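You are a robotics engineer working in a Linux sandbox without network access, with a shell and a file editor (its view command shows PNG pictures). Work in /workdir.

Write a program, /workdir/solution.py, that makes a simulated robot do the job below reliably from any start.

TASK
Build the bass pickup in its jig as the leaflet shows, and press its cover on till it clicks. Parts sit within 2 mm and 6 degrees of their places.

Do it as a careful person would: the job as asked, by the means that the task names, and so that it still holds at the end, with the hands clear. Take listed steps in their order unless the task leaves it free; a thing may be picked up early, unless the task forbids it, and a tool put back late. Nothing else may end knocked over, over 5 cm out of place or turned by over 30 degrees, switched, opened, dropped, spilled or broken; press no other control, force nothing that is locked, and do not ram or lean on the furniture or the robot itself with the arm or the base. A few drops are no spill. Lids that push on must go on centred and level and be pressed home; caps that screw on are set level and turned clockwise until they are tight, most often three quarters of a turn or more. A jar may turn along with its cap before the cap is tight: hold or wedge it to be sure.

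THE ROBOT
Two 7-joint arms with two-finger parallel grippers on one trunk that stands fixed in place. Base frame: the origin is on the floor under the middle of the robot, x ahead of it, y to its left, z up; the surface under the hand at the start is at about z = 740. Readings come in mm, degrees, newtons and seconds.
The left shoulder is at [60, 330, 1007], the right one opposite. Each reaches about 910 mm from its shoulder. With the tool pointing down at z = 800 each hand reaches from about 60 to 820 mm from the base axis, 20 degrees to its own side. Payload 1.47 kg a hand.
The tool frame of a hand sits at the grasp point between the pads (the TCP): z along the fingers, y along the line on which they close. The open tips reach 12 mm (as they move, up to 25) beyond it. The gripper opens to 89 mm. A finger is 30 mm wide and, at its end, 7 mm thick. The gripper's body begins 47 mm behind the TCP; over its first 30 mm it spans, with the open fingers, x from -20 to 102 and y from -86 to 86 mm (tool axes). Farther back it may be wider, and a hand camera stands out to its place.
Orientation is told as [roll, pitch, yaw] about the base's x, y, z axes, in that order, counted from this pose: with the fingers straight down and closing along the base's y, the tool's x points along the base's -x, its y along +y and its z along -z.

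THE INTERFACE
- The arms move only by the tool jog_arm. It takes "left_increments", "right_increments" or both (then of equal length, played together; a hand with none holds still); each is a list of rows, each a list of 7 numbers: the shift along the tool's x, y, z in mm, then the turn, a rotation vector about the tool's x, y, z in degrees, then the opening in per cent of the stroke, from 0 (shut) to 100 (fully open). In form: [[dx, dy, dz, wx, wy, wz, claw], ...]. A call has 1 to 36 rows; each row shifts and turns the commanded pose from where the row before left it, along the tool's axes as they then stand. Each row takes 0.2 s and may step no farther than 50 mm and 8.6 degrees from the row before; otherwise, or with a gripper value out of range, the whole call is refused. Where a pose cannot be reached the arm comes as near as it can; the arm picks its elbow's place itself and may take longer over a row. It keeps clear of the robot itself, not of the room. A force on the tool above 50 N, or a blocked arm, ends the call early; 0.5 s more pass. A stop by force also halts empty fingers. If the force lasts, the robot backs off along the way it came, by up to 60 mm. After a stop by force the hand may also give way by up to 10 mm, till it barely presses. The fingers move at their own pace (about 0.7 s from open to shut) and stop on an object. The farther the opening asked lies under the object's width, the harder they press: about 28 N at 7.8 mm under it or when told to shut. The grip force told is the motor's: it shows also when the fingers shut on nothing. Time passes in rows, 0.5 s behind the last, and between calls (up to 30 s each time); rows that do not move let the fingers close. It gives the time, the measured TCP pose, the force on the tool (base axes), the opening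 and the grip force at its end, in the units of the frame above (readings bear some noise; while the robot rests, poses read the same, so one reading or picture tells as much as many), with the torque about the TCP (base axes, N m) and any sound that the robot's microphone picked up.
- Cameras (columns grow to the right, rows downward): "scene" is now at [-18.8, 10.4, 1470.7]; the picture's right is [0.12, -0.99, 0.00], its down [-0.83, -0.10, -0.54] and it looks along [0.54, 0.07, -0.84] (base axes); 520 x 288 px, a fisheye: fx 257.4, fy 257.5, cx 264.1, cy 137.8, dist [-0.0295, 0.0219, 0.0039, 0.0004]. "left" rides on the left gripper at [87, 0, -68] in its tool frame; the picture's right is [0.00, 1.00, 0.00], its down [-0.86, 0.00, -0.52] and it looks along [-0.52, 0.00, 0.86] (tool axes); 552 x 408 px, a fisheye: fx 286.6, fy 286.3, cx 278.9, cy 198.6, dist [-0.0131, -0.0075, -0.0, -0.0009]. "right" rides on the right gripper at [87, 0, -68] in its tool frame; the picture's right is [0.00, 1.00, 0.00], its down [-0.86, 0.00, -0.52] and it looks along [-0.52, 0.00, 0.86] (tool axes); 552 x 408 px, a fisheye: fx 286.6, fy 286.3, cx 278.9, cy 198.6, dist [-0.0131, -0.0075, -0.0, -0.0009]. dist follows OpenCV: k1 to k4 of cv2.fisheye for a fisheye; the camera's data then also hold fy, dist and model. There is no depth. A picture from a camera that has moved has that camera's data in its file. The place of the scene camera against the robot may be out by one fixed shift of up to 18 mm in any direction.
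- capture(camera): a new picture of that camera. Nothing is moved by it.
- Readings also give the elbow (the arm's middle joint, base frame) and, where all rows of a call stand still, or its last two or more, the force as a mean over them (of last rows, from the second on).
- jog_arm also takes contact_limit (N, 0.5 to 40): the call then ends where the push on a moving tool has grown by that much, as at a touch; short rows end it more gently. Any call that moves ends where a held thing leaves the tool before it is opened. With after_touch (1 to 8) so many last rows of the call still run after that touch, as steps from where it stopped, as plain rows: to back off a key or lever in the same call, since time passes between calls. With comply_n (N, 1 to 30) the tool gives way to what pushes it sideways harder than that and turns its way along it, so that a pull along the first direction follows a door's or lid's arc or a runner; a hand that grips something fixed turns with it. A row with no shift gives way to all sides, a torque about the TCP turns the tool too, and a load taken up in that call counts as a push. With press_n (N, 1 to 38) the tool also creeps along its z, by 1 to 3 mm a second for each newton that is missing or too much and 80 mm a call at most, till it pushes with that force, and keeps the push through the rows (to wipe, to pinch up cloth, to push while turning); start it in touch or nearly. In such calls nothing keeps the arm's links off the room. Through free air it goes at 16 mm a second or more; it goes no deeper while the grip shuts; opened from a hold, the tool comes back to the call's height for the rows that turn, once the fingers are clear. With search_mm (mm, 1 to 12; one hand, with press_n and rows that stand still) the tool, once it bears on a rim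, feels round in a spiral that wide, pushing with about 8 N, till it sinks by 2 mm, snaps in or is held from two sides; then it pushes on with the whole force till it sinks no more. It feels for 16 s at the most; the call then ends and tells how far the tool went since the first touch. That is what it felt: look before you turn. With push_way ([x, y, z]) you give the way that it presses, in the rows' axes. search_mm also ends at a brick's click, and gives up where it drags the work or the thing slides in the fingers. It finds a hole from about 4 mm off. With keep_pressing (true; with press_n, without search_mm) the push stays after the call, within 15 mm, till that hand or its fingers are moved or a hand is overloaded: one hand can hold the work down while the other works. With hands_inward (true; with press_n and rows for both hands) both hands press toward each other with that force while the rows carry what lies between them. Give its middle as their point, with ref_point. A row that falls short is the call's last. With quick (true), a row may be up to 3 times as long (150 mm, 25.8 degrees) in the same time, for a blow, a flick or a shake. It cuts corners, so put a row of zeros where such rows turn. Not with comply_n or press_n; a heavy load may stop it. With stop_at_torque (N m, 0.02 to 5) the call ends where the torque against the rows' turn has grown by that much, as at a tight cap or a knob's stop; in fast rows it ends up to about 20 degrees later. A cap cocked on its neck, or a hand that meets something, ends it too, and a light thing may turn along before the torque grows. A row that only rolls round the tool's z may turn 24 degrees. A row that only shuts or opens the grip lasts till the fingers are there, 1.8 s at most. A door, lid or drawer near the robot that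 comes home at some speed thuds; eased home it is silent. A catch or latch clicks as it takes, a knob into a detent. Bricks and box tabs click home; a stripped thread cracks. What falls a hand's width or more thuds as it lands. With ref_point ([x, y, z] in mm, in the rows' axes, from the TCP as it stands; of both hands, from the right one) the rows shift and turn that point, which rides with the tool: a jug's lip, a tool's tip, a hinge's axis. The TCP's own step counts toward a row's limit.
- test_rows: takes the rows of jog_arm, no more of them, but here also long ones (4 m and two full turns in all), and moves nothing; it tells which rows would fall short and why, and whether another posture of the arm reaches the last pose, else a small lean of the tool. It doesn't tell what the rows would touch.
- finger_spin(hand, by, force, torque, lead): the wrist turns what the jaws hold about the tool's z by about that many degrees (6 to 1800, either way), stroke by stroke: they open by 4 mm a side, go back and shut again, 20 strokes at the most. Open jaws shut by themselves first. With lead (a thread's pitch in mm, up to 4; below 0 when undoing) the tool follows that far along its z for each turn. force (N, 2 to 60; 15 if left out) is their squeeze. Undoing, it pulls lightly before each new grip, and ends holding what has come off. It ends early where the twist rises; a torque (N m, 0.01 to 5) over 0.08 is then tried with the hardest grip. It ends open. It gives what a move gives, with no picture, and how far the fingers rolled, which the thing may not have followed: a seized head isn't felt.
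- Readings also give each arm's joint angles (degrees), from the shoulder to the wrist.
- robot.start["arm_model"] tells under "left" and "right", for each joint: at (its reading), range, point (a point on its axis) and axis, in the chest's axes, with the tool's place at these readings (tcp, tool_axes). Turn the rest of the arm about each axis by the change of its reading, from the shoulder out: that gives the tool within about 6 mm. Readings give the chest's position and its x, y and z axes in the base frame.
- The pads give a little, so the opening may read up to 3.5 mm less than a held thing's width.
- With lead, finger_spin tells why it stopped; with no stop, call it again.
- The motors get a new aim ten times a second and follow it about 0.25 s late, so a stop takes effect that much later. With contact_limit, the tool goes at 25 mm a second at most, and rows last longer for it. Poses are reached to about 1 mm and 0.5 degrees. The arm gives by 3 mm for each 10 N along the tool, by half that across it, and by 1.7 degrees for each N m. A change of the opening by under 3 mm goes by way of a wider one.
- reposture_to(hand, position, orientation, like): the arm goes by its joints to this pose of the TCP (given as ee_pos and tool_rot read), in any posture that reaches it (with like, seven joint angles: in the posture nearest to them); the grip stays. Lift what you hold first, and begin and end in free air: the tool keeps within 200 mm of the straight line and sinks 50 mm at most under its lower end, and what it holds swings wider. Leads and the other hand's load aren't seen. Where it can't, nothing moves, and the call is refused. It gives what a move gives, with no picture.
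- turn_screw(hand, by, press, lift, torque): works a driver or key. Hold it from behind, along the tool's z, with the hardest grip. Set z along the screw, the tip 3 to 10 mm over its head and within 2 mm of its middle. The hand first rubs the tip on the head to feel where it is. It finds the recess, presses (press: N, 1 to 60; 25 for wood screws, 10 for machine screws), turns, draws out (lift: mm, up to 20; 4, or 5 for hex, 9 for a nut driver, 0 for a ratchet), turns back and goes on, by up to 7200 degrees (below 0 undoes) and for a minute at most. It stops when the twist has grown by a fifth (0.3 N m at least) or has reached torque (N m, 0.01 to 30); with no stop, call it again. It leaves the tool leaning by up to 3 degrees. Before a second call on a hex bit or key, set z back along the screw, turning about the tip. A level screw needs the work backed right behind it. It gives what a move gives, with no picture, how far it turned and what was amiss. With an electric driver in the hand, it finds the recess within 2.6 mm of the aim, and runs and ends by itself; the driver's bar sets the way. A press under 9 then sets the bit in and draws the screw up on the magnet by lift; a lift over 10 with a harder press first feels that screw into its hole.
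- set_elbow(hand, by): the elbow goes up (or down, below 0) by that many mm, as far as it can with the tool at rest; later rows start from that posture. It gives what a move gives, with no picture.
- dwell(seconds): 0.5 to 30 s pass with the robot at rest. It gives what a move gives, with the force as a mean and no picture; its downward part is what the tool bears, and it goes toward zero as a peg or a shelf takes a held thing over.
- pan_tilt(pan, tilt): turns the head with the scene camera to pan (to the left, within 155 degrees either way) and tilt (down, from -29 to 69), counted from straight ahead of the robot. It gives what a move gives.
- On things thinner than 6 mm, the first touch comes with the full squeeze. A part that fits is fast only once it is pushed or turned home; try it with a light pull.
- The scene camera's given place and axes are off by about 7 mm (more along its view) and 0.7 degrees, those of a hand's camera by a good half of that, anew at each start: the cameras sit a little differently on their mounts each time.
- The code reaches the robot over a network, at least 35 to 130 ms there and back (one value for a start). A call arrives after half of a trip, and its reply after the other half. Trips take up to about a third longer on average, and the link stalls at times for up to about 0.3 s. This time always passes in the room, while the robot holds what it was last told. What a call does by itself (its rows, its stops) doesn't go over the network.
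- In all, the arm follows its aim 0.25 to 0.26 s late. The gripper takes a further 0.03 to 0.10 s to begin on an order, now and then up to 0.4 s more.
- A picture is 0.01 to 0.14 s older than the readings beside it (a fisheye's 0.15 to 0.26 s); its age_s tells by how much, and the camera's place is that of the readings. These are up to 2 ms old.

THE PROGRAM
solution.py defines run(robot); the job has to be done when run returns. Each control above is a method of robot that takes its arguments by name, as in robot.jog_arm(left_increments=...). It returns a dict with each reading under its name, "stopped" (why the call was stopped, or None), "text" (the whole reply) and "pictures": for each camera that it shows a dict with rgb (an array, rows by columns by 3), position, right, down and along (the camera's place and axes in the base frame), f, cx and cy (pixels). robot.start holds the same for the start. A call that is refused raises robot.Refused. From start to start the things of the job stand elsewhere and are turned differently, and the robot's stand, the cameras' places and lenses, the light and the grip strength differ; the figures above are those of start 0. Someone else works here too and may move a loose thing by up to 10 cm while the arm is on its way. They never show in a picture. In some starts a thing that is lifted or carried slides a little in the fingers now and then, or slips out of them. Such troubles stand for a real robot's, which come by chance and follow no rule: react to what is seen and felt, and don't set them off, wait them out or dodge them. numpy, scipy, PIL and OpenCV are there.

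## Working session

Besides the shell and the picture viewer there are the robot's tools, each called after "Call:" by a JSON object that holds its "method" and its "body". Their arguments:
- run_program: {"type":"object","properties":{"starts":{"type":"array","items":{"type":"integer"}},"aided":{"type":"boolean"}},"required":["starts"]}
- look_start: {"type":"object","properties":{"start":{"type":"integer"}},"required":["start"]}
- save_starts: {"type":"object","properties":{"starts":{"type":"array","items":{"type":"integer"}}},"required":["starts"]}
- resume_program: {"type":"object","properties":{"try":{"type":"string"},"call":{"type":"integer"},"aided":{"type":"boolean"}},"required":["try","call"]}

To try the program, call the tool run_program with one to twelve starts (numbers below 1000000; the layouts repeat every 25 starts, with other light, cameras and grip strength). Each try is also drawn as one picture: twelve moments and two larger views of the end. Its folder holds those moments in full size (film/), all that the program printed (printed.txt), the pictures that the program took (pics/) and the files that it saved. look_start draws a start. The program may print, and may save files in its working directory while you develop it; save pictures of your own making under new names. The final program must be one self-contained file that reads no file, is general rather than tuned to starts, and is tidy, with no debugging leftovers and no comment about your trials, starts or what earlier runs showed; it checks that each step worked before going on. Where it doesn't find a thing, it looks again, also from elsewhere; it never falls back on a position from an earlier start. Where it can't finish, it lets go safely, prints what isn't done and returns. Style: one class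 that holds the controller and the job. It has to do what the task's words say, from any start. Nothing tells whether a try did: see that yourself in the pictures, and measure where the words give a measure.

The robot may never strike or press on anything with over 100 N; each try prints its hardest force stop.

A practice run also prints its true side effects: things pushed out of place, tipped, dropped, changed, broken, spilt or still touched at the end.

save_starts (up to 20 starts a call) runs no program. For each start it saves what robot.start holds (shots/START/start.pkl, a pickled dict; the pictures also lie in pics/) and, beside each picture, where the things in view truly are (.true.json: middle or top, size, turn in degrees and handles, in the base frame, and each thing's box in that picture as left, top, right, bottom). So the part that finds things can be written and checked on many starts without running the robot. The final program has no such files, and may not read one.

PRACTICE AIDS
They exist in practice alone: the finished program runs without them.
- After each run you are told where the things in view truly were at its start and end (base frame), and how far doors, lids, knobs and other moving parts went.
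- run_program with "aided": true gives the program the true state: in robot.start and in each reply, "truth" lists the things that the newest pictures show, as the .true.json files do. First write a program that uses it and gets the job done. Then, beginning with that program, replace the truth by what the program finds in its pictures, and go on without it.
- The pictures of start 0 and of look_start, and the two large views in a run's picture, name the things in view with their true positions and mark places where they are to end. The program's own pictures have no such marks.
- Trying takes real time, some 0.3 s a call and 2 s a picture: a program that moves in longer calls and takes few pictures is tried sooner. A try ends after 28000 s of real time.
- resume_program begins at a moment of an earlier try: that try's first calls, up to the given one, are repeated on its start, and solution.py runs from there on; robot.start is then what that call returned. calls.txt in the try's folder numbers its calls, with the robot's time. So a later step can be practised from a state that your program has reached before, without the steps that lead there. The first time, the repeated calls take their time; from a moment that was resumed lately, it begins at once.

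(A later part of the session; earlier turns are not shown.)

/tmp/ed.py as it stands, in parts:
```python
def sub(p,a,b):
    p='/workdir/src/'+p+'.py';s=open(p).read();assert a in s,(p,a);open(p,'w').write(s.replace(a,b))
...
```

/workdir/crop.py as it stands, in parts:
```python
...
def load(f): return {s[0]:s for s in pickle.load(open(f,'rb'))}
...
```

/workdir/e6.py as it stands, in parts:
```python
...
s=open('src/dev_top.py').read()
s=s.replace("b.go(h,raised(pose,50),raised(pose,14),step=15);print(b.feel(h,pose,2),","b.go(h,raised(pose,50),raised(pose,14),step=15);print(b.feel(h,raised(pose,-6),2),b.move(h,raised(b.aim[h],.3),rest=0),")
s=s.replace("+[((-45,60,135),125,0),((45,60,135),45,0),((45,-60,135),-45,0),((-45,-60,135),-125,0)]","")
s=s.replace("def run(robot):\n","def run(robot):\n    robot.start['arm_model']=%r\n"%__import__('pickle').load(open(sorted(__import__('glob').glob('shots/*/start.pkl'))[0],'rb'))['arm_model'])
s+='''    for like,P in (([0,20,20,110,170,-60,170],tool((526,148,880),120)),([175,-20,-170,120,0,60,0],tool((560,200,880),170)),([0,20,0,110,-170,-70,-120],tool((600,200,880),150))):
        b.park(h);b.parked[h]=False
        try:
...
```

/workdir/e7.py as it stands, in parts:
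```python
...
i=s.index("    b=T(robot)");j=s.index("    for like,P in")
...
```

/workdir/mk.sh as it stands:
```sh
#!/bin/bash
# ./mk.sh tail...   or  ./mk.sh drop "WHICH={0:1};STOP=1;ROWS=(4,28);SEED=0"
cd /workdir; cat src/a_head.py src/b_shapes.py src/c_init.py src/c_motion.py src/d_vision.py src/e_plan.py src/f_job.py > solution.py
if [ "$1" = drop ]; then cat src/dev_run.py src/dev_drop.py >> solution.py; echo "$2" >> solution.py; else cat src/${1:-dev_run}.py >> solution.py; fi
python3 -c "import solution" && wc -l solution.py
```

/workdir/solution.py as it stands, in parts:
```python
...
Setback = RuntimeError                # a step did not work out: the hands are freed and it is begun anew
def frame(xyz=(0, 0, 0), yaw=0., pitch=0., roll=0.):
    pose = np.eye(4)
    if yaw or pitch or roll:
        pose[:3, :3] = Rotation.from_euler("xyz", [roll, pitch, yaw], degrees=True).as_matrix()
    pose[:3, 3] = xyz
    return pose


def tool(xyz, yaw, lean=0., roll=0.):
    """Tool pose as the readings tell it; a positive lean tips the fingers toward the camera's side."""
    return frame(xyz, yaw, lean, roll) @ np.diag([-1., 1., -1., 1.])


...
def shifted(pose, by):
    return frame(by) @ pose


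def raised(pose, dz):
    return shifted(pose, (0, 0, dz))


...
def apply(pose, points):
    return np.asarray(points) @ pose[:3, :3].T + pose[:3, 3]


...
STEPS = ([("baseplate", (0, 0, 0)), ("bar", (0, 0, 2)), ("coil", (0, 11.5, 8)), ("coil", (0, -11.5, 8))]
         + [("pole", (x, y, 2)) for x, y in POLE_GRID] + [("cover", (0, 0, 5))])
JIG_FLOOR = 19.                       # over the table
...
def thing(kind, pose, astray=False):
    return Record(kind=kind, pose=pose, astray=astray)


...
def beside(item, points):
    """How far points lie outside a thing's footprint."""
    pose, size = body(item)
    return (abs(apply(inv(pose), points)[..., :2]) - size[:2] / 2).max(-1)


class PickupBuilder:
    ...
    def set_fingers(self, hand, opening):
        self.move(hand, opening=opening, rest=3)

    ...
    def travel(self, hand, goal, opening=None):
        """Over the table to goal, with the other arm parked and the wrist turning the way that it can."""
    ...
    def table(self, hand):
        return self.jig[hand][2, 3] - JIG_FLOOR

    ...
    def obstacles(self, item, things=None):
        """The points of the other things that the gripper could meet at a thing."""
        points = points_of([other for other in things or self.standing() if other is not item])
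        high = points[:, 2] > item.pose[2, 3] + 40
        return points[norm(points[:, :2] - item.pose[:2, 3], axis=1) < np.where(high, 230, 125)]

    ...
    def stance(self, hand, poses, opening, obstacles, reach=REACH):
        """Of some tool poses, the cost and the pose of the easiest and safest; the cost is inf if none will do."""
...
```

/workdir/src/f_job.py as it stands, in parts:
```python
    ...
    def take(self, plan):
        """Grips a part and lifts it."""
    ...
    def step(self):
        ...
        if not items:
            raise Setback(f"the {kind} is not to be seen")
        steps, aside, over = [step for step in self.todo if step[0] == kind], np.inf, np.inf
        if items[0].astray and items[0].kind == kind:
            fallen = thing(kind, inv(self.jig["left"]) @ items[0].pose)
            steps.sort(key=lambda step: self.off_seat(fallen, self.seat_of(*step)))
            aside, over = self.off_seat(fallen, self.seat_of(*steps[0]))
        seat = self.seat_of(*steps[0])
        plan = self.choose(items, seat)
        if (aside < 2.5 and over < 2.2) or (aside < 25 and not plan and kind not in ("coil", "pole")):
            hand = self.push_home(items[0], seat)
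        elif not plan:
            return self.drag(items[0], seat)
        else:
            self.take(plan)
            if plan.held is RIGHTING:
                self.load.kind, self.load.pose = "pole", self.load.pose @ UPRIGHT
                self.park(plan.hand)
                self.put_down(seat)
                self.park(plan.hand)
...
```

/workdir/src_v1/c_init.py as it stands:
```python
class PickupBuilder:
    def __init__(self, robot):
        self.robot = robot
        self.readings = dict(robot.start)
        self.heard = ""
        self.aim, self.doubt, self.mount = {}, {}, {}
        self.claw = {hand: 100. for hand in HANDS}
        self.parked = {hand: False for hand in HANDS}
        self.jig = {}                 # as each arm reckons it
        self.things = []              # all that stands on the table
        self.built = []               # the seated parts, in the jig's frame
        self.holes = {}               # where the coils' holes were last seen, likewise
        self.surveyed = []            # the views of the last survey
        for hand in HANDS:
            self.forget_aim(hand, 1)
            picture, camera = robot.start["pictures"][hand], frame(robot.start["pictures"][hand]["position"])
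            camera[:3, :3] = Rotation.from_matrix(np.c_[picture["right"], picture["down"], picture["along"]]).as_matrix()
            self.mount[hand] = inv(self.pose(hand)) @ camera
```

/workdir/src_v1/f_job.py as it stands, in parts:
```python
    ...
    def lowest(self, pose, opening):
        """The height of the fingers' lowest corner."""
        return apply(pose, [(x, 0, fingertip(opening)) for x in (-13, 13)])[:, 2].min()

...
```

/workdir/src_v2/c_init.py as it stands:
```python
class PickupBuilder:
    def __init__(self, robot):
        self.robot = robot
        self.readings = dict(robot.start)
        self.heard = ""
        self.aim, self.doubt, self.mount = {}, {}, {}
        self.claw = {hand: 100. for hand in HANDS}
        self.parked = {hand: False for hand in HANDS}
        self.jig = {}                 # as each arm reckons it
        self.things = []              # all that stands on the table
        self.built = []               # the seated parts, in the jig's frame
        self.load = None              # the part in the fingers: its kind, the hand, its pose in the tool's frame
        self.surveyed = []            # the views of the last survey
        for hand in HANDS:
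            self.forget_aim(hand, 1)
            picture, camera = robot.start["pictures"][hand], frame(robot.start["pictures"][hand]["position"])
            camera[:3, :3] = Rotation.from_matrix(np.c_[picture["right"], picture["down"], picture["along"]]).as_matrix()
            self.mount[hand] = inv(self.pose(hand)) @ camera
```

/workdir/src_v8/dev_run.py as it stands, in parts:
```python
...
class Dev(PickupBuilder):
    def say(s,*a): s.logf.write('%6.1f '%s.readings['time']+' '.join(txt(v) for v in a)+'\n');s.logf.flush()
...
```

```bash
cd /workdir; cat ed.py; python3 - <<'E'
from ed import sub
sub('src/f_job.py','''        plan = self.choose(items, seat)
        if (aside < 2.5''','''        plan = self.choose(items, seat)
        if not plan and items[0].kind == "fallen pole" and items[0].pose[2, 3] < self.jig["left"][2, 3] - 2:
            plan = self.choose([item for item in self.things if item.kind == kind], seat)     # they may be in its way
        if (aside < 2.5''')
E
cat > src/dev_sweep.py <<'E'
class Sweep(Dev):
    def __init__(s,robot):
        super().__init__(robot);s.todo=STEPS[4:12]+STEPS[:4]+STEPS[12:];s.cycle=0;s.t0=time.time()
        s.rng=np.random.default_rng(int(abs(robot.start['left_ee_pos'][0]*1000+robot.start['right_ee_pos'][1]*77+robot.start['pictures']['scene']['position'][0]*1e4)))
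    def seat_of(s,kind,place): return frame(place)
    def choose(s,items,seat):
        stray=[i for i in s.things if i.astray]
        if stray and not items[0].astray: return None
        if items[0].kind=='fallen pole':
            gap=min(beside(o,items[0].pose[:3,3]) for o in s.things if o.kind in('jig','holder'))
            if 0<gap<21 and s.swept<2: s.say('FORCED no plan, gap',gap);return None
        return super().choose(items,seat)
    def sweep(s,item):
        s.swept+=1;s.say('sweep',item);r=super().sweep(item);s.say(' -> sweep',r,s.lost);print('sweep',r,np.round(item.pose[:2,3]),np.round(s.lost[:2,3]));return r
    def step(s):
        if time.time()-s.t0>1300 or s.tries>8: print('STOP tries',s.tries);raise KeyboardInterrupt
        if not any(i.astray for i in s.things) and sum(i.kind=='pole' for i in s.things)==8:
            if s.cycle: print('RIGHTED cycle',s.cycle,'tries',s.tries,'swept',s.swept)
            if s.cycle==2 or time.time()-s.t0>750: raise KeyboardInterrupt
            s.cycle+=1;s.swept=0;s.tries=0
            plan=super().choose([i for i in s.things if i.kind=='pole'],frame(STEPS[4][1]));s.take(plan);h=plan.hand
            for _ in range(200):
                spot=s.jig[h][:3,3]+(s.rng.uniform(-35,35),-95+s.rng.uniform(-6,6),-JIG_FLOOR+16)
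                pose=tool(spot+(0,0,30),s.rng.uniform(0,360),35)
                pose=shifted(pose,spot-apply(pose@s.load.pose,(0,0,12)));pose=raised(pose,max(0,s.table(h)+30-s.lowest(pose,16)))
                if s.stance(h,[pose],16,s.obstacles(thing('pole',frame(spot))))[1] is not None: break
            s.travel(h,pose);s.load=None;s.set_fingers(h,16);s.lost=s.pose(h);s.say('  ~~ INJECT',spot)
            raise Setback('dropped')
        super().step()
def run(robot):
    b=Sweep(robot);t=time.time()
    try: b.run()
    except KeyboardInterrupt: pass
    print('robot time',b.readings['time'],'real',round(time.time()-t))
    pickle.dump((b.shots,b.fits,b.mount,b.jig,b.strays),open('shots.pkl','wb'))
E
./mk.sh; cat src/dev_sweep.py >> solution.py; python3 -c "import solution"; python3 - <<'E'
import json
L=json.load(open('/workdir/layouts.json'))
print(type(L), list(L)[:3] if isinstance(L,dict) else len(L))
for k in (L if isinstance(L,dict) else range(len(L))):
    t=L[k]
    try:
        j=[x for x in t if 'jig' in x['name']][0];h=[x for x in t if 'holder' in x['name']][0]
        print(k,j['centre'],j['yaw'],[a-b for a,b in zip(h['centre'],j['centre'])],h['yaw'])
    except Exception as e: print(k,e,str(t)[:200]);break
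E
```

```text
def sub(p,a,b):
    p='/workdir/src/'+p+'.py';s=open(p).read();assert a in s,(p,a);open(p,'w').write(s.replace(a,b))
def between(p,a,b,new):
    p='/workdir/src/'+p+'.py';s=open(p).read();i=s.index(a);j=s.index(b,i) if b else len(s);open(p,'w').write(s[:i]+new+s[j:])
1537 solution.py
<class 'dict'> ['0', '1', '2']
0 list indices must be integers or slices, not str [['jig', 674.0, 59.8, 759.9, -90.2], ['holder', 685.6, -129.4, 739.8, 89.8], ['cover', 531.5, -175.5, 740.1, 173.1], ['baseplate', 587.9, 238.5, 740.8, 77.9], ['rest', 540.3, 102.9, 740.8, 83.4], ['co
Traceback (most recent call last):
  File "<stdin>", line 2, in <module>
  File "/workdir/ed.py", line 2, in sub
    p='/workdir/src/'+p+'.py';s=open(p).read();assert a in s,(p,a);open(p,'w').write(s.replace(a,b))
                                ~~~~^^^
FileNotFoundError: [Errno 2] No such file or directory: '/workdir/src/src/f_job.py.py'
```

```bash
cd /workdir; python3 - <<'E'
from ed import sub
sub('f_job','''        plan = self.choose(items, seat)
        if (aside < 2.5''','''        plan = self.choose(items, seat)
        if not plan and items[0].kind == "fallen pole" and items[0].pose[2, 3] < self.jig["left"][2, 3] - 2:
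            plan = self.choose([item for item in self.things if item.kind == kind], seat)     # they may be in its way
        if (aside < 2.5''')
import json
L=json.load(open('/workdir/layouts.json'))
for k,t in L.items():
    j=[x for x in t if x[0]=='jig'][0];h=[x for x in t if x[0]=='holder'][0]
    print(k,j[1:],round(h[1]-j[1]),round(h[2]-j[2]),h[4])
E
```

```text
0 [674.0, 59.8, 759.9, -90.2] 12 -189 89.8
1 [674.0, -39.2, 759.5, -90.1] 11 -190 89.7
2 [575.6, 60.8, 759.5, -90.2] 10 -191 89.9
3 [626.0, 10.7, 759.6, -90.0] 8 -190 90.0
4 [674.4, 9.6, 759.1, -90.2] 11 -188 89.5
5 [623.8, 61.1, 760.0, -89.7] 12 -190 89.7
6 [624.4, 9.4, 759.3, -90.1] 10 -188 89.5
7 [575.9, 110.8, 759.9, -90.2] 9 -191 -90.0
8 [673.9, 9.7, 759.6, -89.7] 11 -189 89.9
9 [674.2, 109.6, 760.0, -90.0] 12 -189 89.7
10 [675.6, 61.2, 759.7, -90.1] 10 -191 89.9
11 [625.9, -39.1, 759.4, -90.4] 9 -190 90.0
12 [625.2, -91.0, 759.8, -90.2] 10 -188 89.8
13 [675.1, -38.5, 759.7, -90.2] 11 -191 90.1
14 [674.2, -40.8, 759.4, -90.4] 11 -188 89.7
15 [676.1, 110.0, 759.5, -89.5] 9 -190 89.9
16 [624.5, -91.2, 759.4, -90.3] 9 -188 90.1
17 [624.2, 61.0, 759.9, -90.2] 11 -190 89.7
18 [676.3, 59.4, 759.5, -90.1] 9 -190 89.7
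19 [626.1, -40.1, 759.6, -90.3] 8 -191 90.2
20 [724.9, 111.2, 759.9, -90.1] 12 -191 89.8
21 [674.5, 11.7, 759.6, -90.5] 11 -192 90.0
22 [676.1, -39.9, 759.2, -90.2] 9 -190 89.9
23 [575.1, 8.9, 760.1, -90.2] 10 -188 89.8
```

```bash
cd /workdir; ./mk.sh; cat src/dev_sweep.py >> solution.py; python3 -c "import solution"
```

```text
1539 solution.py
```

Call:
{"method": "run_program", "body": {"starts": [200,201,202,203,204,205,207,209,211,212,220,223], "aided": true}}

```text
start 200: the program ran to its end; ended at 262 s after 177 calls; force stops 0; side effects: none; picture: runs/055_start200/film.png
truly, at the start (base frame, mm): pickup baseplate middle [588.0, 238.0, 750.0], turned -102.0 degrees; ferrite bar middle [541.0, 103.0, 757.0], turned -97.0 degrees; wound coil middle [603.0, 36.0, 746.0], turned -95.0 degrees; wound coil middle [699.0, 322.0, 746.0], turned 147.0 degrees; pole piece middle [491.0, 215.0, 752.0], turned 129.0 degrees; pole piece middle [683.0, 192.0, 752.0], turned 156.0 degrees; pole piece middle [575.0, -75.0, 752.0], turned 37.0 degrees; pole piece middle [759.0, 115.0, 752.0], turned -86.0 degrees; pole piece middle [503.0, -90.0, 752.0], turned 81.0 degrees; pole piece middle [671.0, 261.0, 752.0], turned 5.0 degrees; pole piece middle [558.0, -3.0, 752.0], turned 38.0 degrees; pole piece middle [592.0, 159.0, 752.0], turned 63.0 degrees; pickup cover middle [531.0, -176.0, 750.0], turned 173.0 degrees; magnet rest middle [541.0, 103.0, 747.0], turned -97.0 degrees; pole holder middle [685.0, -130.0, 747.0], turned -90.0 degrees
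truly, at the end (base frame, mm): pickup baseplate middle [588.0, 238.0, 750.0], turned -102.0 degrees; ferrite bar middle [541.0, 103.0, 757.0], turned -97.0 degrees; wound coil middle [603.0, 36.0, 746.0], turned -95.0 degrees; wound coil middle [699.0, 322.0, 746.0], turned 147.0 degrees; pole piece middle [707.0, -33.0, 752.0], turned -169.0 degrees; pole piece middle [683.0, 192.0, 752.0], turned 156.0 degrees; pole piece middle [575.0, -75.0, 752.0], turned 37.0 degrees; pole piece middle [759.0, 115.0, 752.0], turned -86.0 degrees; pole piece middle [655.0, -32.0, 752.0], turned 45.0 degrees; pole piece middle [671.0, 261.0, 752.0], turned 5.0 degrees; pole piece middle [558.0, -3.0, 752.0], turned 38.0 degrees; pole piece middle [592.0, 159.0, 752.0], turned 63.0 degrees; pickup cover middle [531.0, -176.0, 750.0], turned 173.0 degrees; pole holder middle [685.0, -130.0, 747.0], turned -90.0 degrees; magnet rest middle [541.0, 103.0, 747.0], turned -97.0 degrees; leaflet middle [923.0, 93.0, 873.0], turned -84.0 degrees
Setback: dropped
RIGHTED cycle 1 tries 1 swept 0
Setback: dropped
RIGHTED cycle 2 tries 1 swept 0
robot time 261.5 real 324

start 201: the program ran to its end; ended at 997 s after 656 calls; force stops 0; side effects: none; picture: runs/055_start201/film.png
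truly, at the start (base frame, mm): pickup baseplate middle [536.0, 199.0, 750.0], turned -108.0 degrees; ferrite bar middle [515.0, -15.0, 757.0], turned -90.0 degrees; wound coil middle [599.0, 104.0, 746.0], turned 18.0 degrees; wound coil middle [702.0, 105.0, 746.0], turned -91.0 degrees; pole piece middle [691.0, -394.0, 752.0], turned -159.0 degrees; pole piece middle [726.0, -375.0, 752.0], turned -150.0 degrees; pole piece middle [766.0, -276.0, 752.0], turned 74.0 degrees; pole piece middle [606.0, -268.0, 752.0], turned -78.0 degrees; pole piece middle [600.0, 43.0, 752.0], turned 117.0 degrees; pole piece middle [766.0, -186.0, 752.0], turned -128.0 degrees; pole piece middle [747.0, -72.0, 752.0], turned -82.0 degrees; pole piece middle [505.0, -360.0, 752.0], turned -45.0 degrees; pickup cover middle [515.0, -147.0, 750.0], turned -14.0 degrees; magnet rest middle [515.0, -15.0, 747.0], turned -90.0 degrees; pole holder middle [685.0, -230.0, 747.0], turned -90.0 degrees
truly, at the end (base frame, mm): pickup baseplate middle [536.0, 201.0, 751.0], turned -109.0 degrees; ferrite bar middle [515.0, -15.0, 757.0], turned -90.0 degrees; wound coil middle [599.0, 104.0, 746.0], turned 18.0 degrees; wound coil middle [702.0, 105.0, 746.0], turned -91.0 degrees; pole piece middle [691.0, -394.0, 752.0], turned -159.0 degrees; pole piece middle [726.0, -375.0, 752.0], turned -150.0 degrees; pole piece middle [766.0, -276.0, 752.0], turned 74.0 degrees; pole piece middle [606.0, -268.0, 752.0], turned -78.0 degrees; pole piece middle [575.0, 4.0, 752.0], turned -61.0 degrees; pole piece middle [766.0, -186.0, 752.0], turned -128.0 degrees; pole piece middle [747.0, -72.0, 752.0], turned -82.0 degrees; pole piece middle [653.0, -123.0, 753.0], turned 76.0 degrees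; pickup cover middle [515.0, -147.0, 750.0], turned -14.0 degrees; pole holder middle [685.0, -230.0, 747.0], turned -90.0 degrees; leaflet middle [940.0, -86.0, 873.0], turned -78.0 degrees; magnet rest middle [515.0, -15.0, 747.0], turned -90.0 degrees
Setback: dropped
RIGHTED cycle 1 tries 1 swept 0
Setback: dropped
sweep True [ 693. -137.] [ 744. -137.]
sweep True [ 693. -137.] [ 744. -137.]
sweep True [ 697. -136.] [ 745. -136.]
STOP tries 6
robot time 996.8 real 1337

start 202: the program ran to its end; ended at 662 s after 437 calls; force stops 0; side effects: none; picture: runs/055_start202/film.png
truly, at the start (base frame, mm): pickup baseplate middle [446.0, 225.0, 751.0], turned -139.0 degrees; ferrite bar middle [459.0, 71.0, 757.0], turned -105.0 degrees; wound coil middle [621.0, 312.0, 746.0], turned 33.0 degrees; wound coil middle [636.0, 205.0, 746.0], turned 55.0 degrees; pole piece middle [509.0, -151.0, 752.0], turned -92.0 degrees; pole piece middle [421.0, -22.0, 752.0], turned 12.0 degrees; pole piece middle [642.0, -77.0, 752.0], turned 169.0 degrees; pole piece middle [675.0, 88.0, 752.0], turned 153.0 degrees; pole piece middle [366.0, 147.0, 752.0], turned -79.0 degrees; pole piece middle [749.0, -172.0, 752.0], turned -42.0 degrees; pole piece middle [457.0, -48.0, 752.0], turned 25.0 degrees; pole piece middle [616.0, -239.0, 752.0], turned 37.0 degrees; pickup cover middle [416.0, -166.0, 750.0], turned -46.0 degrees; magnet rest middle [459.0, 71.0, 747.0], turned -105.0 degrees; pole holder middle [585.0, -130.0, 747.0], turned -90.0 degrees
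truly, at the end (base frame, mm): pickup baseplate middle [446.0, 225.0, 751.0], turned -139.0 degrees; ferrite bar middle [459.0, 71.0, 757.0], turned -105.0 degrees; wound coil middle [621.0, 312.0, 746.0], turned 33.0 degrees; wound coil middle [636.0, 205.0, 746.0], turned 55.0 degrees; pole piece middle [509.0, -151.0, 752.0], turned -92.0 degrees; pole piece middle [421.0, -22.0, 752.0], turned 12.0 degrees; pole piece middle [642.0, -77.0, 752.0], turned 169.0 degrees; pole piece middle [675.0, 88.0, 752.0], turned 153.0 degrees; pole piece middle [433.0, -89.0, 752.0], turned 80.0 degrees; pole piece middle [749.0, -172.0, 752.0], turned -42.0 degrees; pole piece middle [457.0, -48.0, 752.0], turned 25.0 degrees; pole piece middle [616.0, -239.0, 752.0], turned 37.0 degrees; pickup cover middle [392.0, -223.0, 750.0], turned -44.0 degrees; pole holder middle [585.0, -130.0, 747.0], turned -90.0 degrees; magnet rest middle [459.0, 71.0, 747.0], turned -105.0 degrees; leaflet middle [836.0, 94.0, 873.0], turned -97.0 degrees
Setback: dropped
sweep True [606. -37.] [647. -37.]
RIGHTED cycle 1 tries 4 swept 1
robot time 662.4 real 901

start 203: the program ran to its end; ended at 1009 s after 640 calls; force stops 0; side effects: none; picture: runs/055_start203/film.png
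truly, at the start (base frame, mm): pickup baseplate middle [518.0, 202.0, 750.0], turned 65.0 degrees; ferrite bar middle [441.0, 34.0, 757.0], turned -95.0 degrees; wound coil middle [661.0, 234.0, 746.0], turned 36.0 degrees; wound coil middle [651.0, 141.0, 746.0], turned 168.0 degrees; pole piece middle [506.0, 6.0, 752.0], turned 168.0 degrees; pole piece middle [474.0, -198.0, 752.0], turned 3.0 degrees; pole piece middle [582.0, -362.0, 752.0], turned -102.0 degrees; pole piece middle [697.0, -75.0, 752.0], turned -63.0 degrees; pole piece middle [569.0, -188.0, 752.0], turned -179.0 degrees; pole piece middle [543.0, 122.0, 752.0], turned 62.0 degrees; pole piece middle [524.0, -185.0, 752.0], turned -74.0 degrees; pickup cover middle [502.0, -103.0, 750.0], turned -126.0 degrees; magnet rest middle [441.0, 34.0, 747.0], turned -95.0 degrees; pole holder middle [635.0, -180.0, 747.0], turned -90.0 degrees
truly, at the end (base frame, mm): pickup baseplate middle [518.0, 202.0, 750.0], turned 65.0 degrees; ferrite bar middle [441.0, 34.0, 757.0], turned -95.0 degrees; wound coil middle [661.0, 234.0, 746.0], turned 36.0 degrees; wound coil middle [651.0, 141.0, 746.0], turned 168.0 degrees; pole piece middle [506.0, 6.0, 752.0], turned 168.0 degrees; pole piece middle [677.0, -70.0, 745.0], turned 62.0 degrees; pole piece middle [582.0, -362.0, 752.0], turned -102.0 degrees; pole piece middle [697.0, -75.0, 752.0], turned -63.0 degrees; pole piece middle [569.0, -188.0, 752.0], turned -179.0 degrees; pole piece middle [543.0, 122.0, 752.0], turned 62.0 degrees; pole piece middle [524.0, -185.0, 752.0], turned -74.0 degrees; pole piece middle [681.0, 24.0, 752.0], turned -37.0 degrees; pickup cover middle [502.0, -103.0, 750.0], turned -126.0 degrees; pole holder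 middle [635.0, -193.0, 747.0], turned -103.0 degrees; magnet rest middle [441.0, 34.0, 747.0], turned -95.0 degrees; leaflet middle [885.0, 14.0, 873.0], turned -89.0 degrees
Setback: dropped
sweep True [655. -75.] [681. -75.]
sweep False [678. -72.] [681. -75.]
sweep False [677. -74.] [678. -72.]
sweep False [677. -76.] [677. -74.]
sweep False [678. -70.] [677. -76.]
STOP tries 6
robot time 1009.1 real 1367

start 204: the program ran to its end; ended at 1069 s after 676 calls; force stops 0; side effects: none; picture: runs/055_start204/film.png
truly, at the start (base frame, mm): pickup baseplate middle [508.0, 157.0, 751.0], turned -170.0 degrees; ferrite bar middle [517.0, -23.0, 757.0], turned -96.0 degrees; wound coil middle [617.0, 221.0, 746.0], turned 131.0 degrees; wound coil middle [740.0, 186.0, 746.0], turned -146.0 degrees; pole piece middle [587.0, 18.0, 752.0], turned 63.0 degrees; pole piece middle [592.0, 111.0, 752.0], turned -75.0 degrees; pole piece middle [602.0, -303.0, 752.0], turned -123.0 degrees; pole piece middle [632.0, -303.0, 752.0], turned 95.0 degrees; pole piece middle [496.0, 67.0, 752.0], turned 124.0 degrees; pole piece middle [582.0, -264.0, 752.0], turned 27.0 degrees; pole piece middle [521.0, -222.0, 752.0], turned -114.0 degrees; pole piece middle [451.0, -79.0, 752.0], turned 68.0 degrees; pickup cover middle [570.0, -142.0, 750.0], turned -143.0 degrees; magnet rest middle [517.0, -23.0, 747.0], turned -96.0 degrees; pole holder middle [685.0, -180.0, 747.0], turned -90.0 degrees
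truly, at the end (base frame, mm): pickup baseplate middle [508.0, 157.0, 751.0], turned -170.0 degrees; ferrite bar middle [517.0, -23.0, 757.0], turned -96.0 degrees; wound coil middle [617.0, 221.0, 746.0], turned 131.0 degrees; wound coil middle [740.0, 186.0, 746.0], turned -146.0 degrees; pole piece middle [587.0, 18.0, 752.0], turned 63.0 degrees; pole piece middle [592.0, 111.0, 752.0], turned -75.0 degrees; pole piece middle [602.0, -303.0, 752.0], turned -123.0 degrees; pole piece middle [632.0, -303.0, 752.0], turned 95.0 degrees; pole piece middle [687.0, 38.0, 771.0], turned 115.0 degrees; pole piece middle [674.0, 28.0, 764.0], turned 62.0 degrees; pole piece middle [686.0, -18.0, 771.0], turned -92.0 degrees; pole piece middle [495.0, -125.0, 745.0], turned -45.0 degrees; pickup cover middle [570.0, -142.0, 750.0], turned -143.0 degrees; magnet rest middle [517.0, -23.0, 747.0], turned -96.0 degrees; pole holder middle [685.0, -181.0, 747.0], turned -90.0 degrees; leaflet middle [939.0, -4.0, 873.0], turned -77.0 degrees
Setback: dropped
sweep True [697. -95.] [748. -95.]
sweep True [ 703. -101.] [ 754. -101.]
Setback: the pole does not sit in its seat
STOP tries 2
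robot time 1069.1 real 1470

start 205: the program ran to its end; ended at 734 s after 458 calls; force stops 0; side effects: none; picture: runs/055_start205/film.png
truly, at the start (base frame, mm): pickup baseplate middle [461.0, 280.0, 750.0], turned 66.0 degrees; ferrite bar middle [464.0, 36.0, 757.0], turned -89.0 degrees; wound coil middle [546.0, 7.0, 746.0], turned 101.0 degrees; wound coil middle [515.0, 171.0, 746.0], turned 153.0 degrees; pole piece middle [551.0, -90.0, 752.0], turned 75.0 degrees; pole piece middle [444.0, -73.0, 752.0], turned -171.0 degrees; pole piece middle [531.0, -118.0, 752.0], turned -20.0 degrees; pole piece middle [615.0, -241.0, 752.0], turned -62.0 degrees; pole piece middle [505.0, 115.0, 752.0], turned 55.0 degrees; pole piece middle [742.0, -193.0, 752.0], turned 35.0 degrees; pole piece middle [706.0, -99.0, 752.0], turned 30.0 degrees; pole piece middle [670.0, -227.0, 752.0], turned 21.0 degrees; pickup cover middle [542.0, -229.0, 750.0], turned -93.0 degrees; magnet rest middle [464.0, 36.0, 747.0], turned -89.0 degrees; pole holder middle [635.0, -130.0, 747.0], turned -90.0 degrees
truly, at the end (base frame, mm): pickup baseplate middle [461.0, 280.0, 750.0], turned 66.0 degrees; ferrite bar middle [464.0, 36.0, 757.0], turned -89.0 degrees; wound coil middle [523.0, 58.0, 746.0], turned 100.0 degrees; wound coil middle [515.0, 171.0, 746.0], turned 153.0 degrees; pole piece middle [551.0, -90.0, 752.0], turned 75.0 degrees; pole piece middle [505.0, -45.0, 752.0], turned -139.0 degrees; pole piece middle [531.0, -118.0, 752.0], turned -20.0 degrees; pole piece middle [615.0, -241.0, 752.0], turned -62.0 degrees; pole piece middle [505.0, 115.0, 752.0], turned 55.0 degrees; pole piece middle [742.0, -193.0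, 752.0], turned 35.0 degrees; pole piece middle [706.0, -99.0, 752.0], turned 30.0 degrees; pole piece middle [670.0, -227.0, 752.0], turned 21.0 degrees; pickup cover middle [542.0, -229.0, 750.0], turned -93.0 degrees; pole holder middle [635.0, -130.0, 747.0], turned -90.0 degrees; magnet rest middle [464.0, 36.0, 747.0], turned -89.0 degrees; leaflet middle [894.0, 13.0, 873.0], turned -91.0 degrees
Setback: dropped
sweep True [677. -45.] [707. -45.]
RIGHTED cycle 1 tries 4 swept 1
robot time 733.9 real 1014

start 207: the program ran to its end; ended at 946 s after 612 calls; force stops 0; side effects: none; picture: runs/055_start207/film.png
truly, at the start (base frame, mm): pickup baseplate middle [421.0, 377.0, 750.0], turned 120.0 degrees; ferrite bar middle [471.0, 85.0, 757.0], turned -83.0 degrees; wound coil middle [536.0, 277.0, 746.0], turned 161.0 degrees; wound coil middle [455.0, 222.0, 746.0], turned 100.0 degrees; pole piece middle [469.0, -29.0, 752.0], turned 4.0 degrees; pole piece middle [547.0, 23.0, 752.0], turned -122.0 degrees; pole piece middle [662.0, -146.0, 752.0], turned -28.0 degrees; pole piece middle [641.0, -230.0, 752.0], turned 33.0 degrees; pole piece middle [502.0, -120.0, 752.0], turned 23.0 degrees; pole piece middle [399.0, 36.0, 752.0], turned -151.0 degrees; pole piece middle [661.0, -38.0, 752.0], turned -101.0 degrees; pickup cover middle [428.0, -178.0, 750.0], turned 84.0 degrees; magnet rest middle [471.0, 85.0, 747.0], turned -83.0 degrees; pole holder middle [585.0, -80.0, 747.0], turned -90.0 degrees; leaflet middle [802.0, 101.0, 873.0], turned -94.0 degrees
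truly, at the end (base frame, mm): pickup baseplate middle [421.0, 377.0, 750.0], turned 120.0 degrees; ferrite bar middle [471.0, 85.0, 757.0], turned -83.0 degrees; wound coil middle [536.0, 277.0, 746.0], turned 161.0 degrees; wound coil middle [455.0, 222.0, 746.0], turned 100.0 degrees; pole piece middle [587.0, 140.0, 771.0], turned 42.0 degrees; pole piece middle [547.0, 23.0, 752.0], turned -122.0 degrees; pole piece middle [662.0, -146.0, 752.0], turned -28.0 degrees; pole piece middle [641.0, -230.0, 752.0], turned 33.0 degrees; pole piece middle [587.0, 119.0, 771.0], turned -141.0 degrees; pole piece middle [588.0, 101.0, 771.0], turned 39.0 degrees; pole piece middle [575.0, 11.0, 745.0], turned -5.0 degrees; pole piece middle [661.0, -38.0, 752.0], turned -101.0 degrees; pickup cover middle [428.0, -178.0, 750.0], turned 84.0 degrees; magnet rest middle [471.0, 85.0, 747.0], turned -83.0 degrees; pole holder middle [585.0, -80.0, 747.0], turned -90.0 degrees; leaflet middle [802.0, 101.0, 873.0], turned -94.0 degrees
Setback: dropped
sweep False [557.  13.] [574.   3.]
sweep False [564.  12.] [557.  13.]
sweep False [565.  12.] [564.  12.]
sweep False [570.  13.] [565.  12.]
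STOP tries 1
robot time 945.8 real 1331

start 209: the program ran to its end; ended at 969 s after 645 calls; force stops 0; side effects: none; picture: runs/055_start209/film.png
truly, at the start (base frame, mm): pickup baseplate middle [763.0, 191.0, 751.0], turned 95.0 degrees; ferrite bar middle [541.0, 116.0, 757.0], turned -88.0 degrees; wound coil middle [552.0, 224.0, 746.0], turned -63.0 degrees; wound coil middle [678.0, 325.0, 746.0], turned 13.0 degrees; pole piece middle [616.0, -40.0, 752.0], turned -25.0 degrees; pole piece middle [698.0, -210.0, 752.0], turned 152.0 degrees; pole piece middle [577.0, -125.0, 752.0], turned -109.0 degrees; pole piece middle [476.0, 66.0, 752.0], turned -150.0 degrees; pole piece middle [527.0, -106.0, 752.0], turned -122.0 degrees; pole piece middle [595.0, 97.0, 752.0], turned -7.0 degrees; pole piece middle [613.0, 62.0, 752.0], turned -104.0 degrees; pickup cover middle [518.0, -13.0, 750.0], turned 110.0 degrees; magnet rest middle [541.0, 116.0, 747.0], turned -88.0 degrees
truly, at the end (base frame, mm): pickup baseplate middle [763.0, 191.0, 751.0], turned 95.0 degrees; ferrite bar middle [541.0, 116.0, 757.0], turned -88.0 degrees; wound coil middle [552.0, 224.0, 746.0], turned -63.0 degrees; wound coil middle [678.0, 325.0, 746.0], turned 13.0 degrees; pole piece middle [663.0, 140.0, 771.0], turned 1.0 degrees; pole piece middle [665.0, 120.0, 771.0], turned 173.0 degrees; pole piece middle [687.0, 100.0, 771.0], turned -66.0 degrees; pole piece middle [710.0, 18.0, 745.0], turned -68.0 degrees; pole piece middle [687.0, 119.0, 771.0], turned -97.0 degrees; pole piece middle [687.0, 82.0, 771.0], turned -31.0 degrees; pole piece middle [663.0, 102.0, 771.0], turned -117.0 degrees; pickup cover middle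 [518.0, -13.0, 750.0], turned 110.0 degrees; magnet rest middle [541.0, 116.0, 747.0], turned -88.0 degrees; pole holder middle [685.0, -80.0, 747.0], turned -90.0 degrees
Setback: dropped
Setback: the pole is not to be seen
Setback: list index out of range
STOP tries 3
robot time 969.1 real 1310

start 211: the program ran to its end; ended at 1100 s after 720 calls; force stops 0; side effects: none; picture: runs/055_start211/film.png
truly, at the start (base frame, mm): pickup baseplate middle [492.0, 27.0, 750.0], turned -95.0 degrees; ferrite bar middle [522.0, -136.0, 757.0], turned -93.0 degrees; wound coil middle [521.0, 174.0, 746.0], turned -112.0 degrees; wound coil middle [710.0, 202.0, 746.0], turned 62.0 degrees; pole piece middle [711.0, -407.0, 752.0], turned -52.0 degrees; pole piece middle [509.0, -54.0, 752.0], turned -111.0 degrees; pole piece middle [541.0, -270.0, 752.0], turned -80.0 degrees; pole piece middle [471.0, -167.0, 752.0], turned 160.0 degrees; pole piece middle [564.0, 85.0, 752.0], turned 124.0 degrees; pole piece middle [645.0, 56.0, 752.0], turned 65.0 degrees; pole piece middle [503.0, -272.0, 752.0], turned 159.0 degrees; pole piece middle [718.0, -4.0, 752.0], turned 100.0 degrees; pickup cover middle [534.0, -370.0, 750.0], turned 175.0 degrees; magnet rest middle [522.0, -136.0, 747.0], turned -93.0 degrees; pole holder middle [635.0, -230.0, 747.0], turned -90.0 degrees
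truly, at the end (base frame, mm): pickup baseplate middle [492.0, 27.0, 750.0], turned -95.0 degrees; ferrite bar middle [522.0, -136.0, 757.0], turned -93.0 degrees; wound coil middle [521.0, 174.0, 746.0], turned -112.0 degrees; wound coil middle [710.0, 202.0, 746.0], turned 62.0 degrees; pole piece middle [614.0, -30.0, 771.0], turned -30.0 degrees; pole piece middle [636.0, -30.0, 771.0], turned -117.0 degrees; pole piece middle [637.0, -49.0, 771.0], turned -49.0 degrees; pole piece middle [608.0, -147.0, 752.0], turned 162.0 degrees; pole piece middle [636.0, -68.0, 771.0], turned 109.0 degrees; pole piece middle [614.0, -12.0, 771.0], turned 2.0 degrees; pole piece middle [638.0, -11.0, 771.0], turned -169.0 degrees; pole piece middle [613.0, -50.0, 771.0], turned 85.0 degrees; pickup cover middle [534.0, -370.0, 750.0], turned 175.0 degrees; pole holder middle [635.0, -230.0, 747.0], turned -90.0 degrees; magnet rest middle [522.0, -136.0, 747.0], turned -93.0 degrees; leaflet middle [888.0, -12.0, 873.0], turned -95.0 degrees
Setback: dropped
Setback: the pole is not to be seen
Setback: list index out of range
Setback: the pole is not to be seen
STOP tries 4
robot time 1099.4 real 1484

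start 212: the program ran to its end; ended at 753 s after 481 calls; force stops 0; side effects: none; picture: runs/055_start212/film.png
truly, at the start (base frame, mm): pickup baseplate middle [482.0, 97.0, 750.0], turned 16.0 degrees; ferrite bar middle [485.0, -90.0, 757.0], turned -90.0 degrees; wound coil middle [628.0, 93.0, 746.0], turned -51.0 degrees; wound coil middle [738.0, 168.0, 746.0], turned 85.0 degrees; pole piece middle [537.0, 0.0, 752.0], turned 105.0 degrees; pole piece middle [539.0, -73.0, 752.0], turned -29.0 degrees; pole piece middle [728.0, -29.0, 752.0], turned 80.0 degrees; pole piece middle [694.0, -335.0, 752.0], turned -86.0 degrees; pole piece middle [668.0, 13.0, 752.0], turned 125.0 degrees; pole piece middle [528.0, -342.0, 752.0], turned 137.0 degrees; pole piece middle [505.0, -406.0, 752.0], turned -112.0 degrees; pole piece middle [710.0, -205.0, 752.0], turned -54.0 degrees; pickup cover middle [512.0, -215.0, 750.0], turned -56.0 degrees; magnet rest middle [485.0, -90.0, 747.0], turned -90.0 degrees; pole holder middle [635.0, -280.0, 747.0], turned -90.0 degrees
truly, at the end (base frame, mm): pickup baseplate middle [482.0, 97.0, 750.0], turned 16.0 degrees; ferrite bar middle [485.0, -90.0, 757.0], turned -90.0 degrees; wound coil middle [628.0, 93.0, 746.0], turned -51.0 degrees; wound coil middle [738.0, 168.0, 746.0], turned 85.0 degrees; pole piece middle [537.0, 0.0, 752.0], turned 105.0 degrees; pole piece middle [728.0, -29.0, 752.0], turned 80.0 degrees; pole piece middle [694.0, -335.0, 752.0], turned -86.0 degrees; pole piece middle [668.0, 13.0, 752.0], turned 125.0 degrees; pole piece middle [486.0, 30.0, 752.0], turned -11.0 degrees; pole piece middle [615.0, -183.0, 752.0], turned -31.0 degrees; pole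 piece middle [710.0, -205.0, 752.0], turned -54.0 degrees; pickup cover middle [512.0, -215.0, 750.0], turned -56.0 degrees; pole holder middle [635.0, -280.0, 747.0], turned -90.0 degrees; leaflet middle [862.0, -124.0, 873.0], turned -85.0 degrees; magnet rest middle [485.0, -90.0, 747.0], turned -90.0 degrees
Setback: dropped
RIGHTED cycle 1 tries 1 swept 0
Setback: dropped
sweep True [ 667. -184.] [ 694. -184.]
RIGHTED cycle 2 tries 4 swept 1
robot time 752.4 real 1010

start 220: the program ran to its end; ended at 589 s after 391 calls; force stops 0; side effects: none; picture: runs/055_start220/film.png
truly, at the start (base frame, mm): pickup baseplate middle [552.0, 340.0, 750.0], turned -41.0 degrees; ferrite bar middle [615.0, 121.0, 757.0], turned -85.0 degrees; wound coil middle [640.0, 341.0, 746.0], turned -101.0 degrees; wound coil middle [714.0, 302.0, 746.0], turned 82.0 degrees; pole piece middle [626.0, -220.0, 752.0], turned -28.0 degrees; pole piece middle [646.0, 254.0, 752.0], turned 61.0 degrees; pole piece middle [634.0, 50.0, 752.0], turned -96.0 degrees; pole piece middle [665.0, -123.0, 752.0], turned -177.0 degrees; pole piece middle [798.0, 116.0, 752.0], turned -144.0 degrees; pole piece middle [550.0, 4.0, 752.0], turned -90.0 degrees; pole piece middle [810.0, 38.0, 752.0], turned -120.0 degrees; pole piece middle [696.0, -190.0, 752.0], turned -3.0 degrees; pickup cover middle [600.0, -51.0, 750.0], turned 171.0 degrees; magnet rest middle [615.0, 121.0, 747.0], turned -85.0 degrees; pole holder middle [735.0, -80.0, 747.0], turned -90.0 degrees
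truly, at the end (base frame, mm): pickup baseplate middle [552.0, 340.0, 750.0], turned -41.0 degrees; ferrite bar middle [615.0, 121.0, 757.0], turned -85.0 degrees; wound coil middle [640.0, 341.0, 746.0], turned -101.0 degrees; wound coil middle [714.0, 302.0, 746.0], turned 82.0 degrees; pole piece middle [626.0, -220.0, 752.0], turned -28.0 degrees; pole piece middle [646.0, 254.0, 752.0], turned 61.0 degrees; pole piece middle [634.0, 50.0, 752.0], turned -96.0 degrees; pole piece middle [665.0, -123.0, 752.0], turned -177.0 degrees; pole piece middle [798.0, 116.0, 752.0], turned -144.0 degrees; pole piece middle [769.0, 21.0, 745.0], turned -51.0 degrees; pole piece middle [810.0, 38.0, 752.0], turned -120.0 degrees; pole piece middle [696.0, -190.0, 752.0], turned -3.0 degrees; pickup cover middle [600.0, -51.0, 750.0], turned 171.0 degrees; pole holder middle [735.0, -80.0, 747.0], turned -90.0 degrees; leaflet middle [934.0, 93.0, 873.0], turned -91.0 degrees; magnet rest middle [615.0, 121.0, 747.0], turned -85.0 degrees
Setback: dropped
RIGHTED cycle 1 tries 3 swept 0
Setback: dropped
RIGHTED cycle 2 tries 1 swept 0
robot time 588.7 real 839

start 223: the program ran to its end; ended at 1157 s after 694 calls; force stops 0; side effects: none; picture: runs/055_start223/film.png
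truly, at the start (base frame, mm): pickup baseplate middle [434.0, 205.0, 750.0], turned 142.0 degrees; ferrite bar middle [408.0, 75.0, 757.0], turned -110.0 degrees; wound coil middle [554.0, 169.0, 746.0], turned -135.0 degrees; wound coil middle [539.0, 296.0, 746.0], turned 25.0 degrees; pole piece middle [655.0, 133.0, 752.0], turned 121.0 degrees; pole piece middle [514.0, 109.0, 752.0], turned 138.0 degrees; pole piece middle [621.0, 162.0, 752.0], turned 11.0 degrees; pole piece middle [437.0, -109.0, 752.0], turned 117.0 degrees; pole piece middle [644.0, 51.0, 752.0], turned 42.0 degrees; pole piece middle [506.0, -179.0, 752.0], turned 10.0 degrees; pole piece middle [660.0, -200.0, 752.0], turned -21.0 degrees; pole piece middle [442.0, -28.0, 752.0], turned 54.0 degrees; pickup cover middle [527.0, -334.0, 750.0], turned -1.0 degrees; magnet rest middle [408.0, 75.0, 747.0], turned -110.0 degrees; pole holder middle [585.0, -180.0, 747.0], turned -90.0 degrees; leaflet middle [832.0, 99.0, 873.0], turned -73.0 degrees
truly, at the end (base frame, mm): pickup baseplate middle [434.0, 205.0, 750.0], turned 142.0 degrees; ferrite bar middle [408.0, 75.0, 757.0], turned -110.0 degrees; wound coil middle [554.0, 169.0, 746.0], turned -135.0 degrees; wound coil middle [539.0, 296.0, 746.0], turned 25.0 degrees; pole piece middle [655.0, 133.0, 752.0], turned 121.0 degrees; pole piece middle [543.0, 108.0, 745.0], turned -167.0 degrees; pole piece middle [621.0, 162.0, 752.0], turned 11.0 degrees; pole piece middle [586.0, -18.0, 771.0], turned 90.0 degrees; pole piece middle [644.0, 51.0, 752.0], turned 42.0 degrees; pole piece middle [587.0, 39.0, 771.0], turned 26.0 degrees; pole piece middle [539.0, -90.0, 745.0], turned 2.0 degrees; pickup cover middle [527.0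, -334.0, 750.0], turned -1.0 degrees; magnet rest middle [408.0, 75.0, 747.0], turned -110.0 degrees; pole holder middle [585.0, -180.0, 747.0], turned -90.0 degrees
Setback: dropped
RIGHTED cycle 1 tries 1 swept 0
Setback: dropped
sweep False [554. -89.] [549. -72.]
sweep True [549. -92.] [556. -66.]
sweep False [551. -88.] [556. -66.]
Setback: the pole slipped out of the fingers
STOP tries 2
robot time 1157.3 real 1589
```

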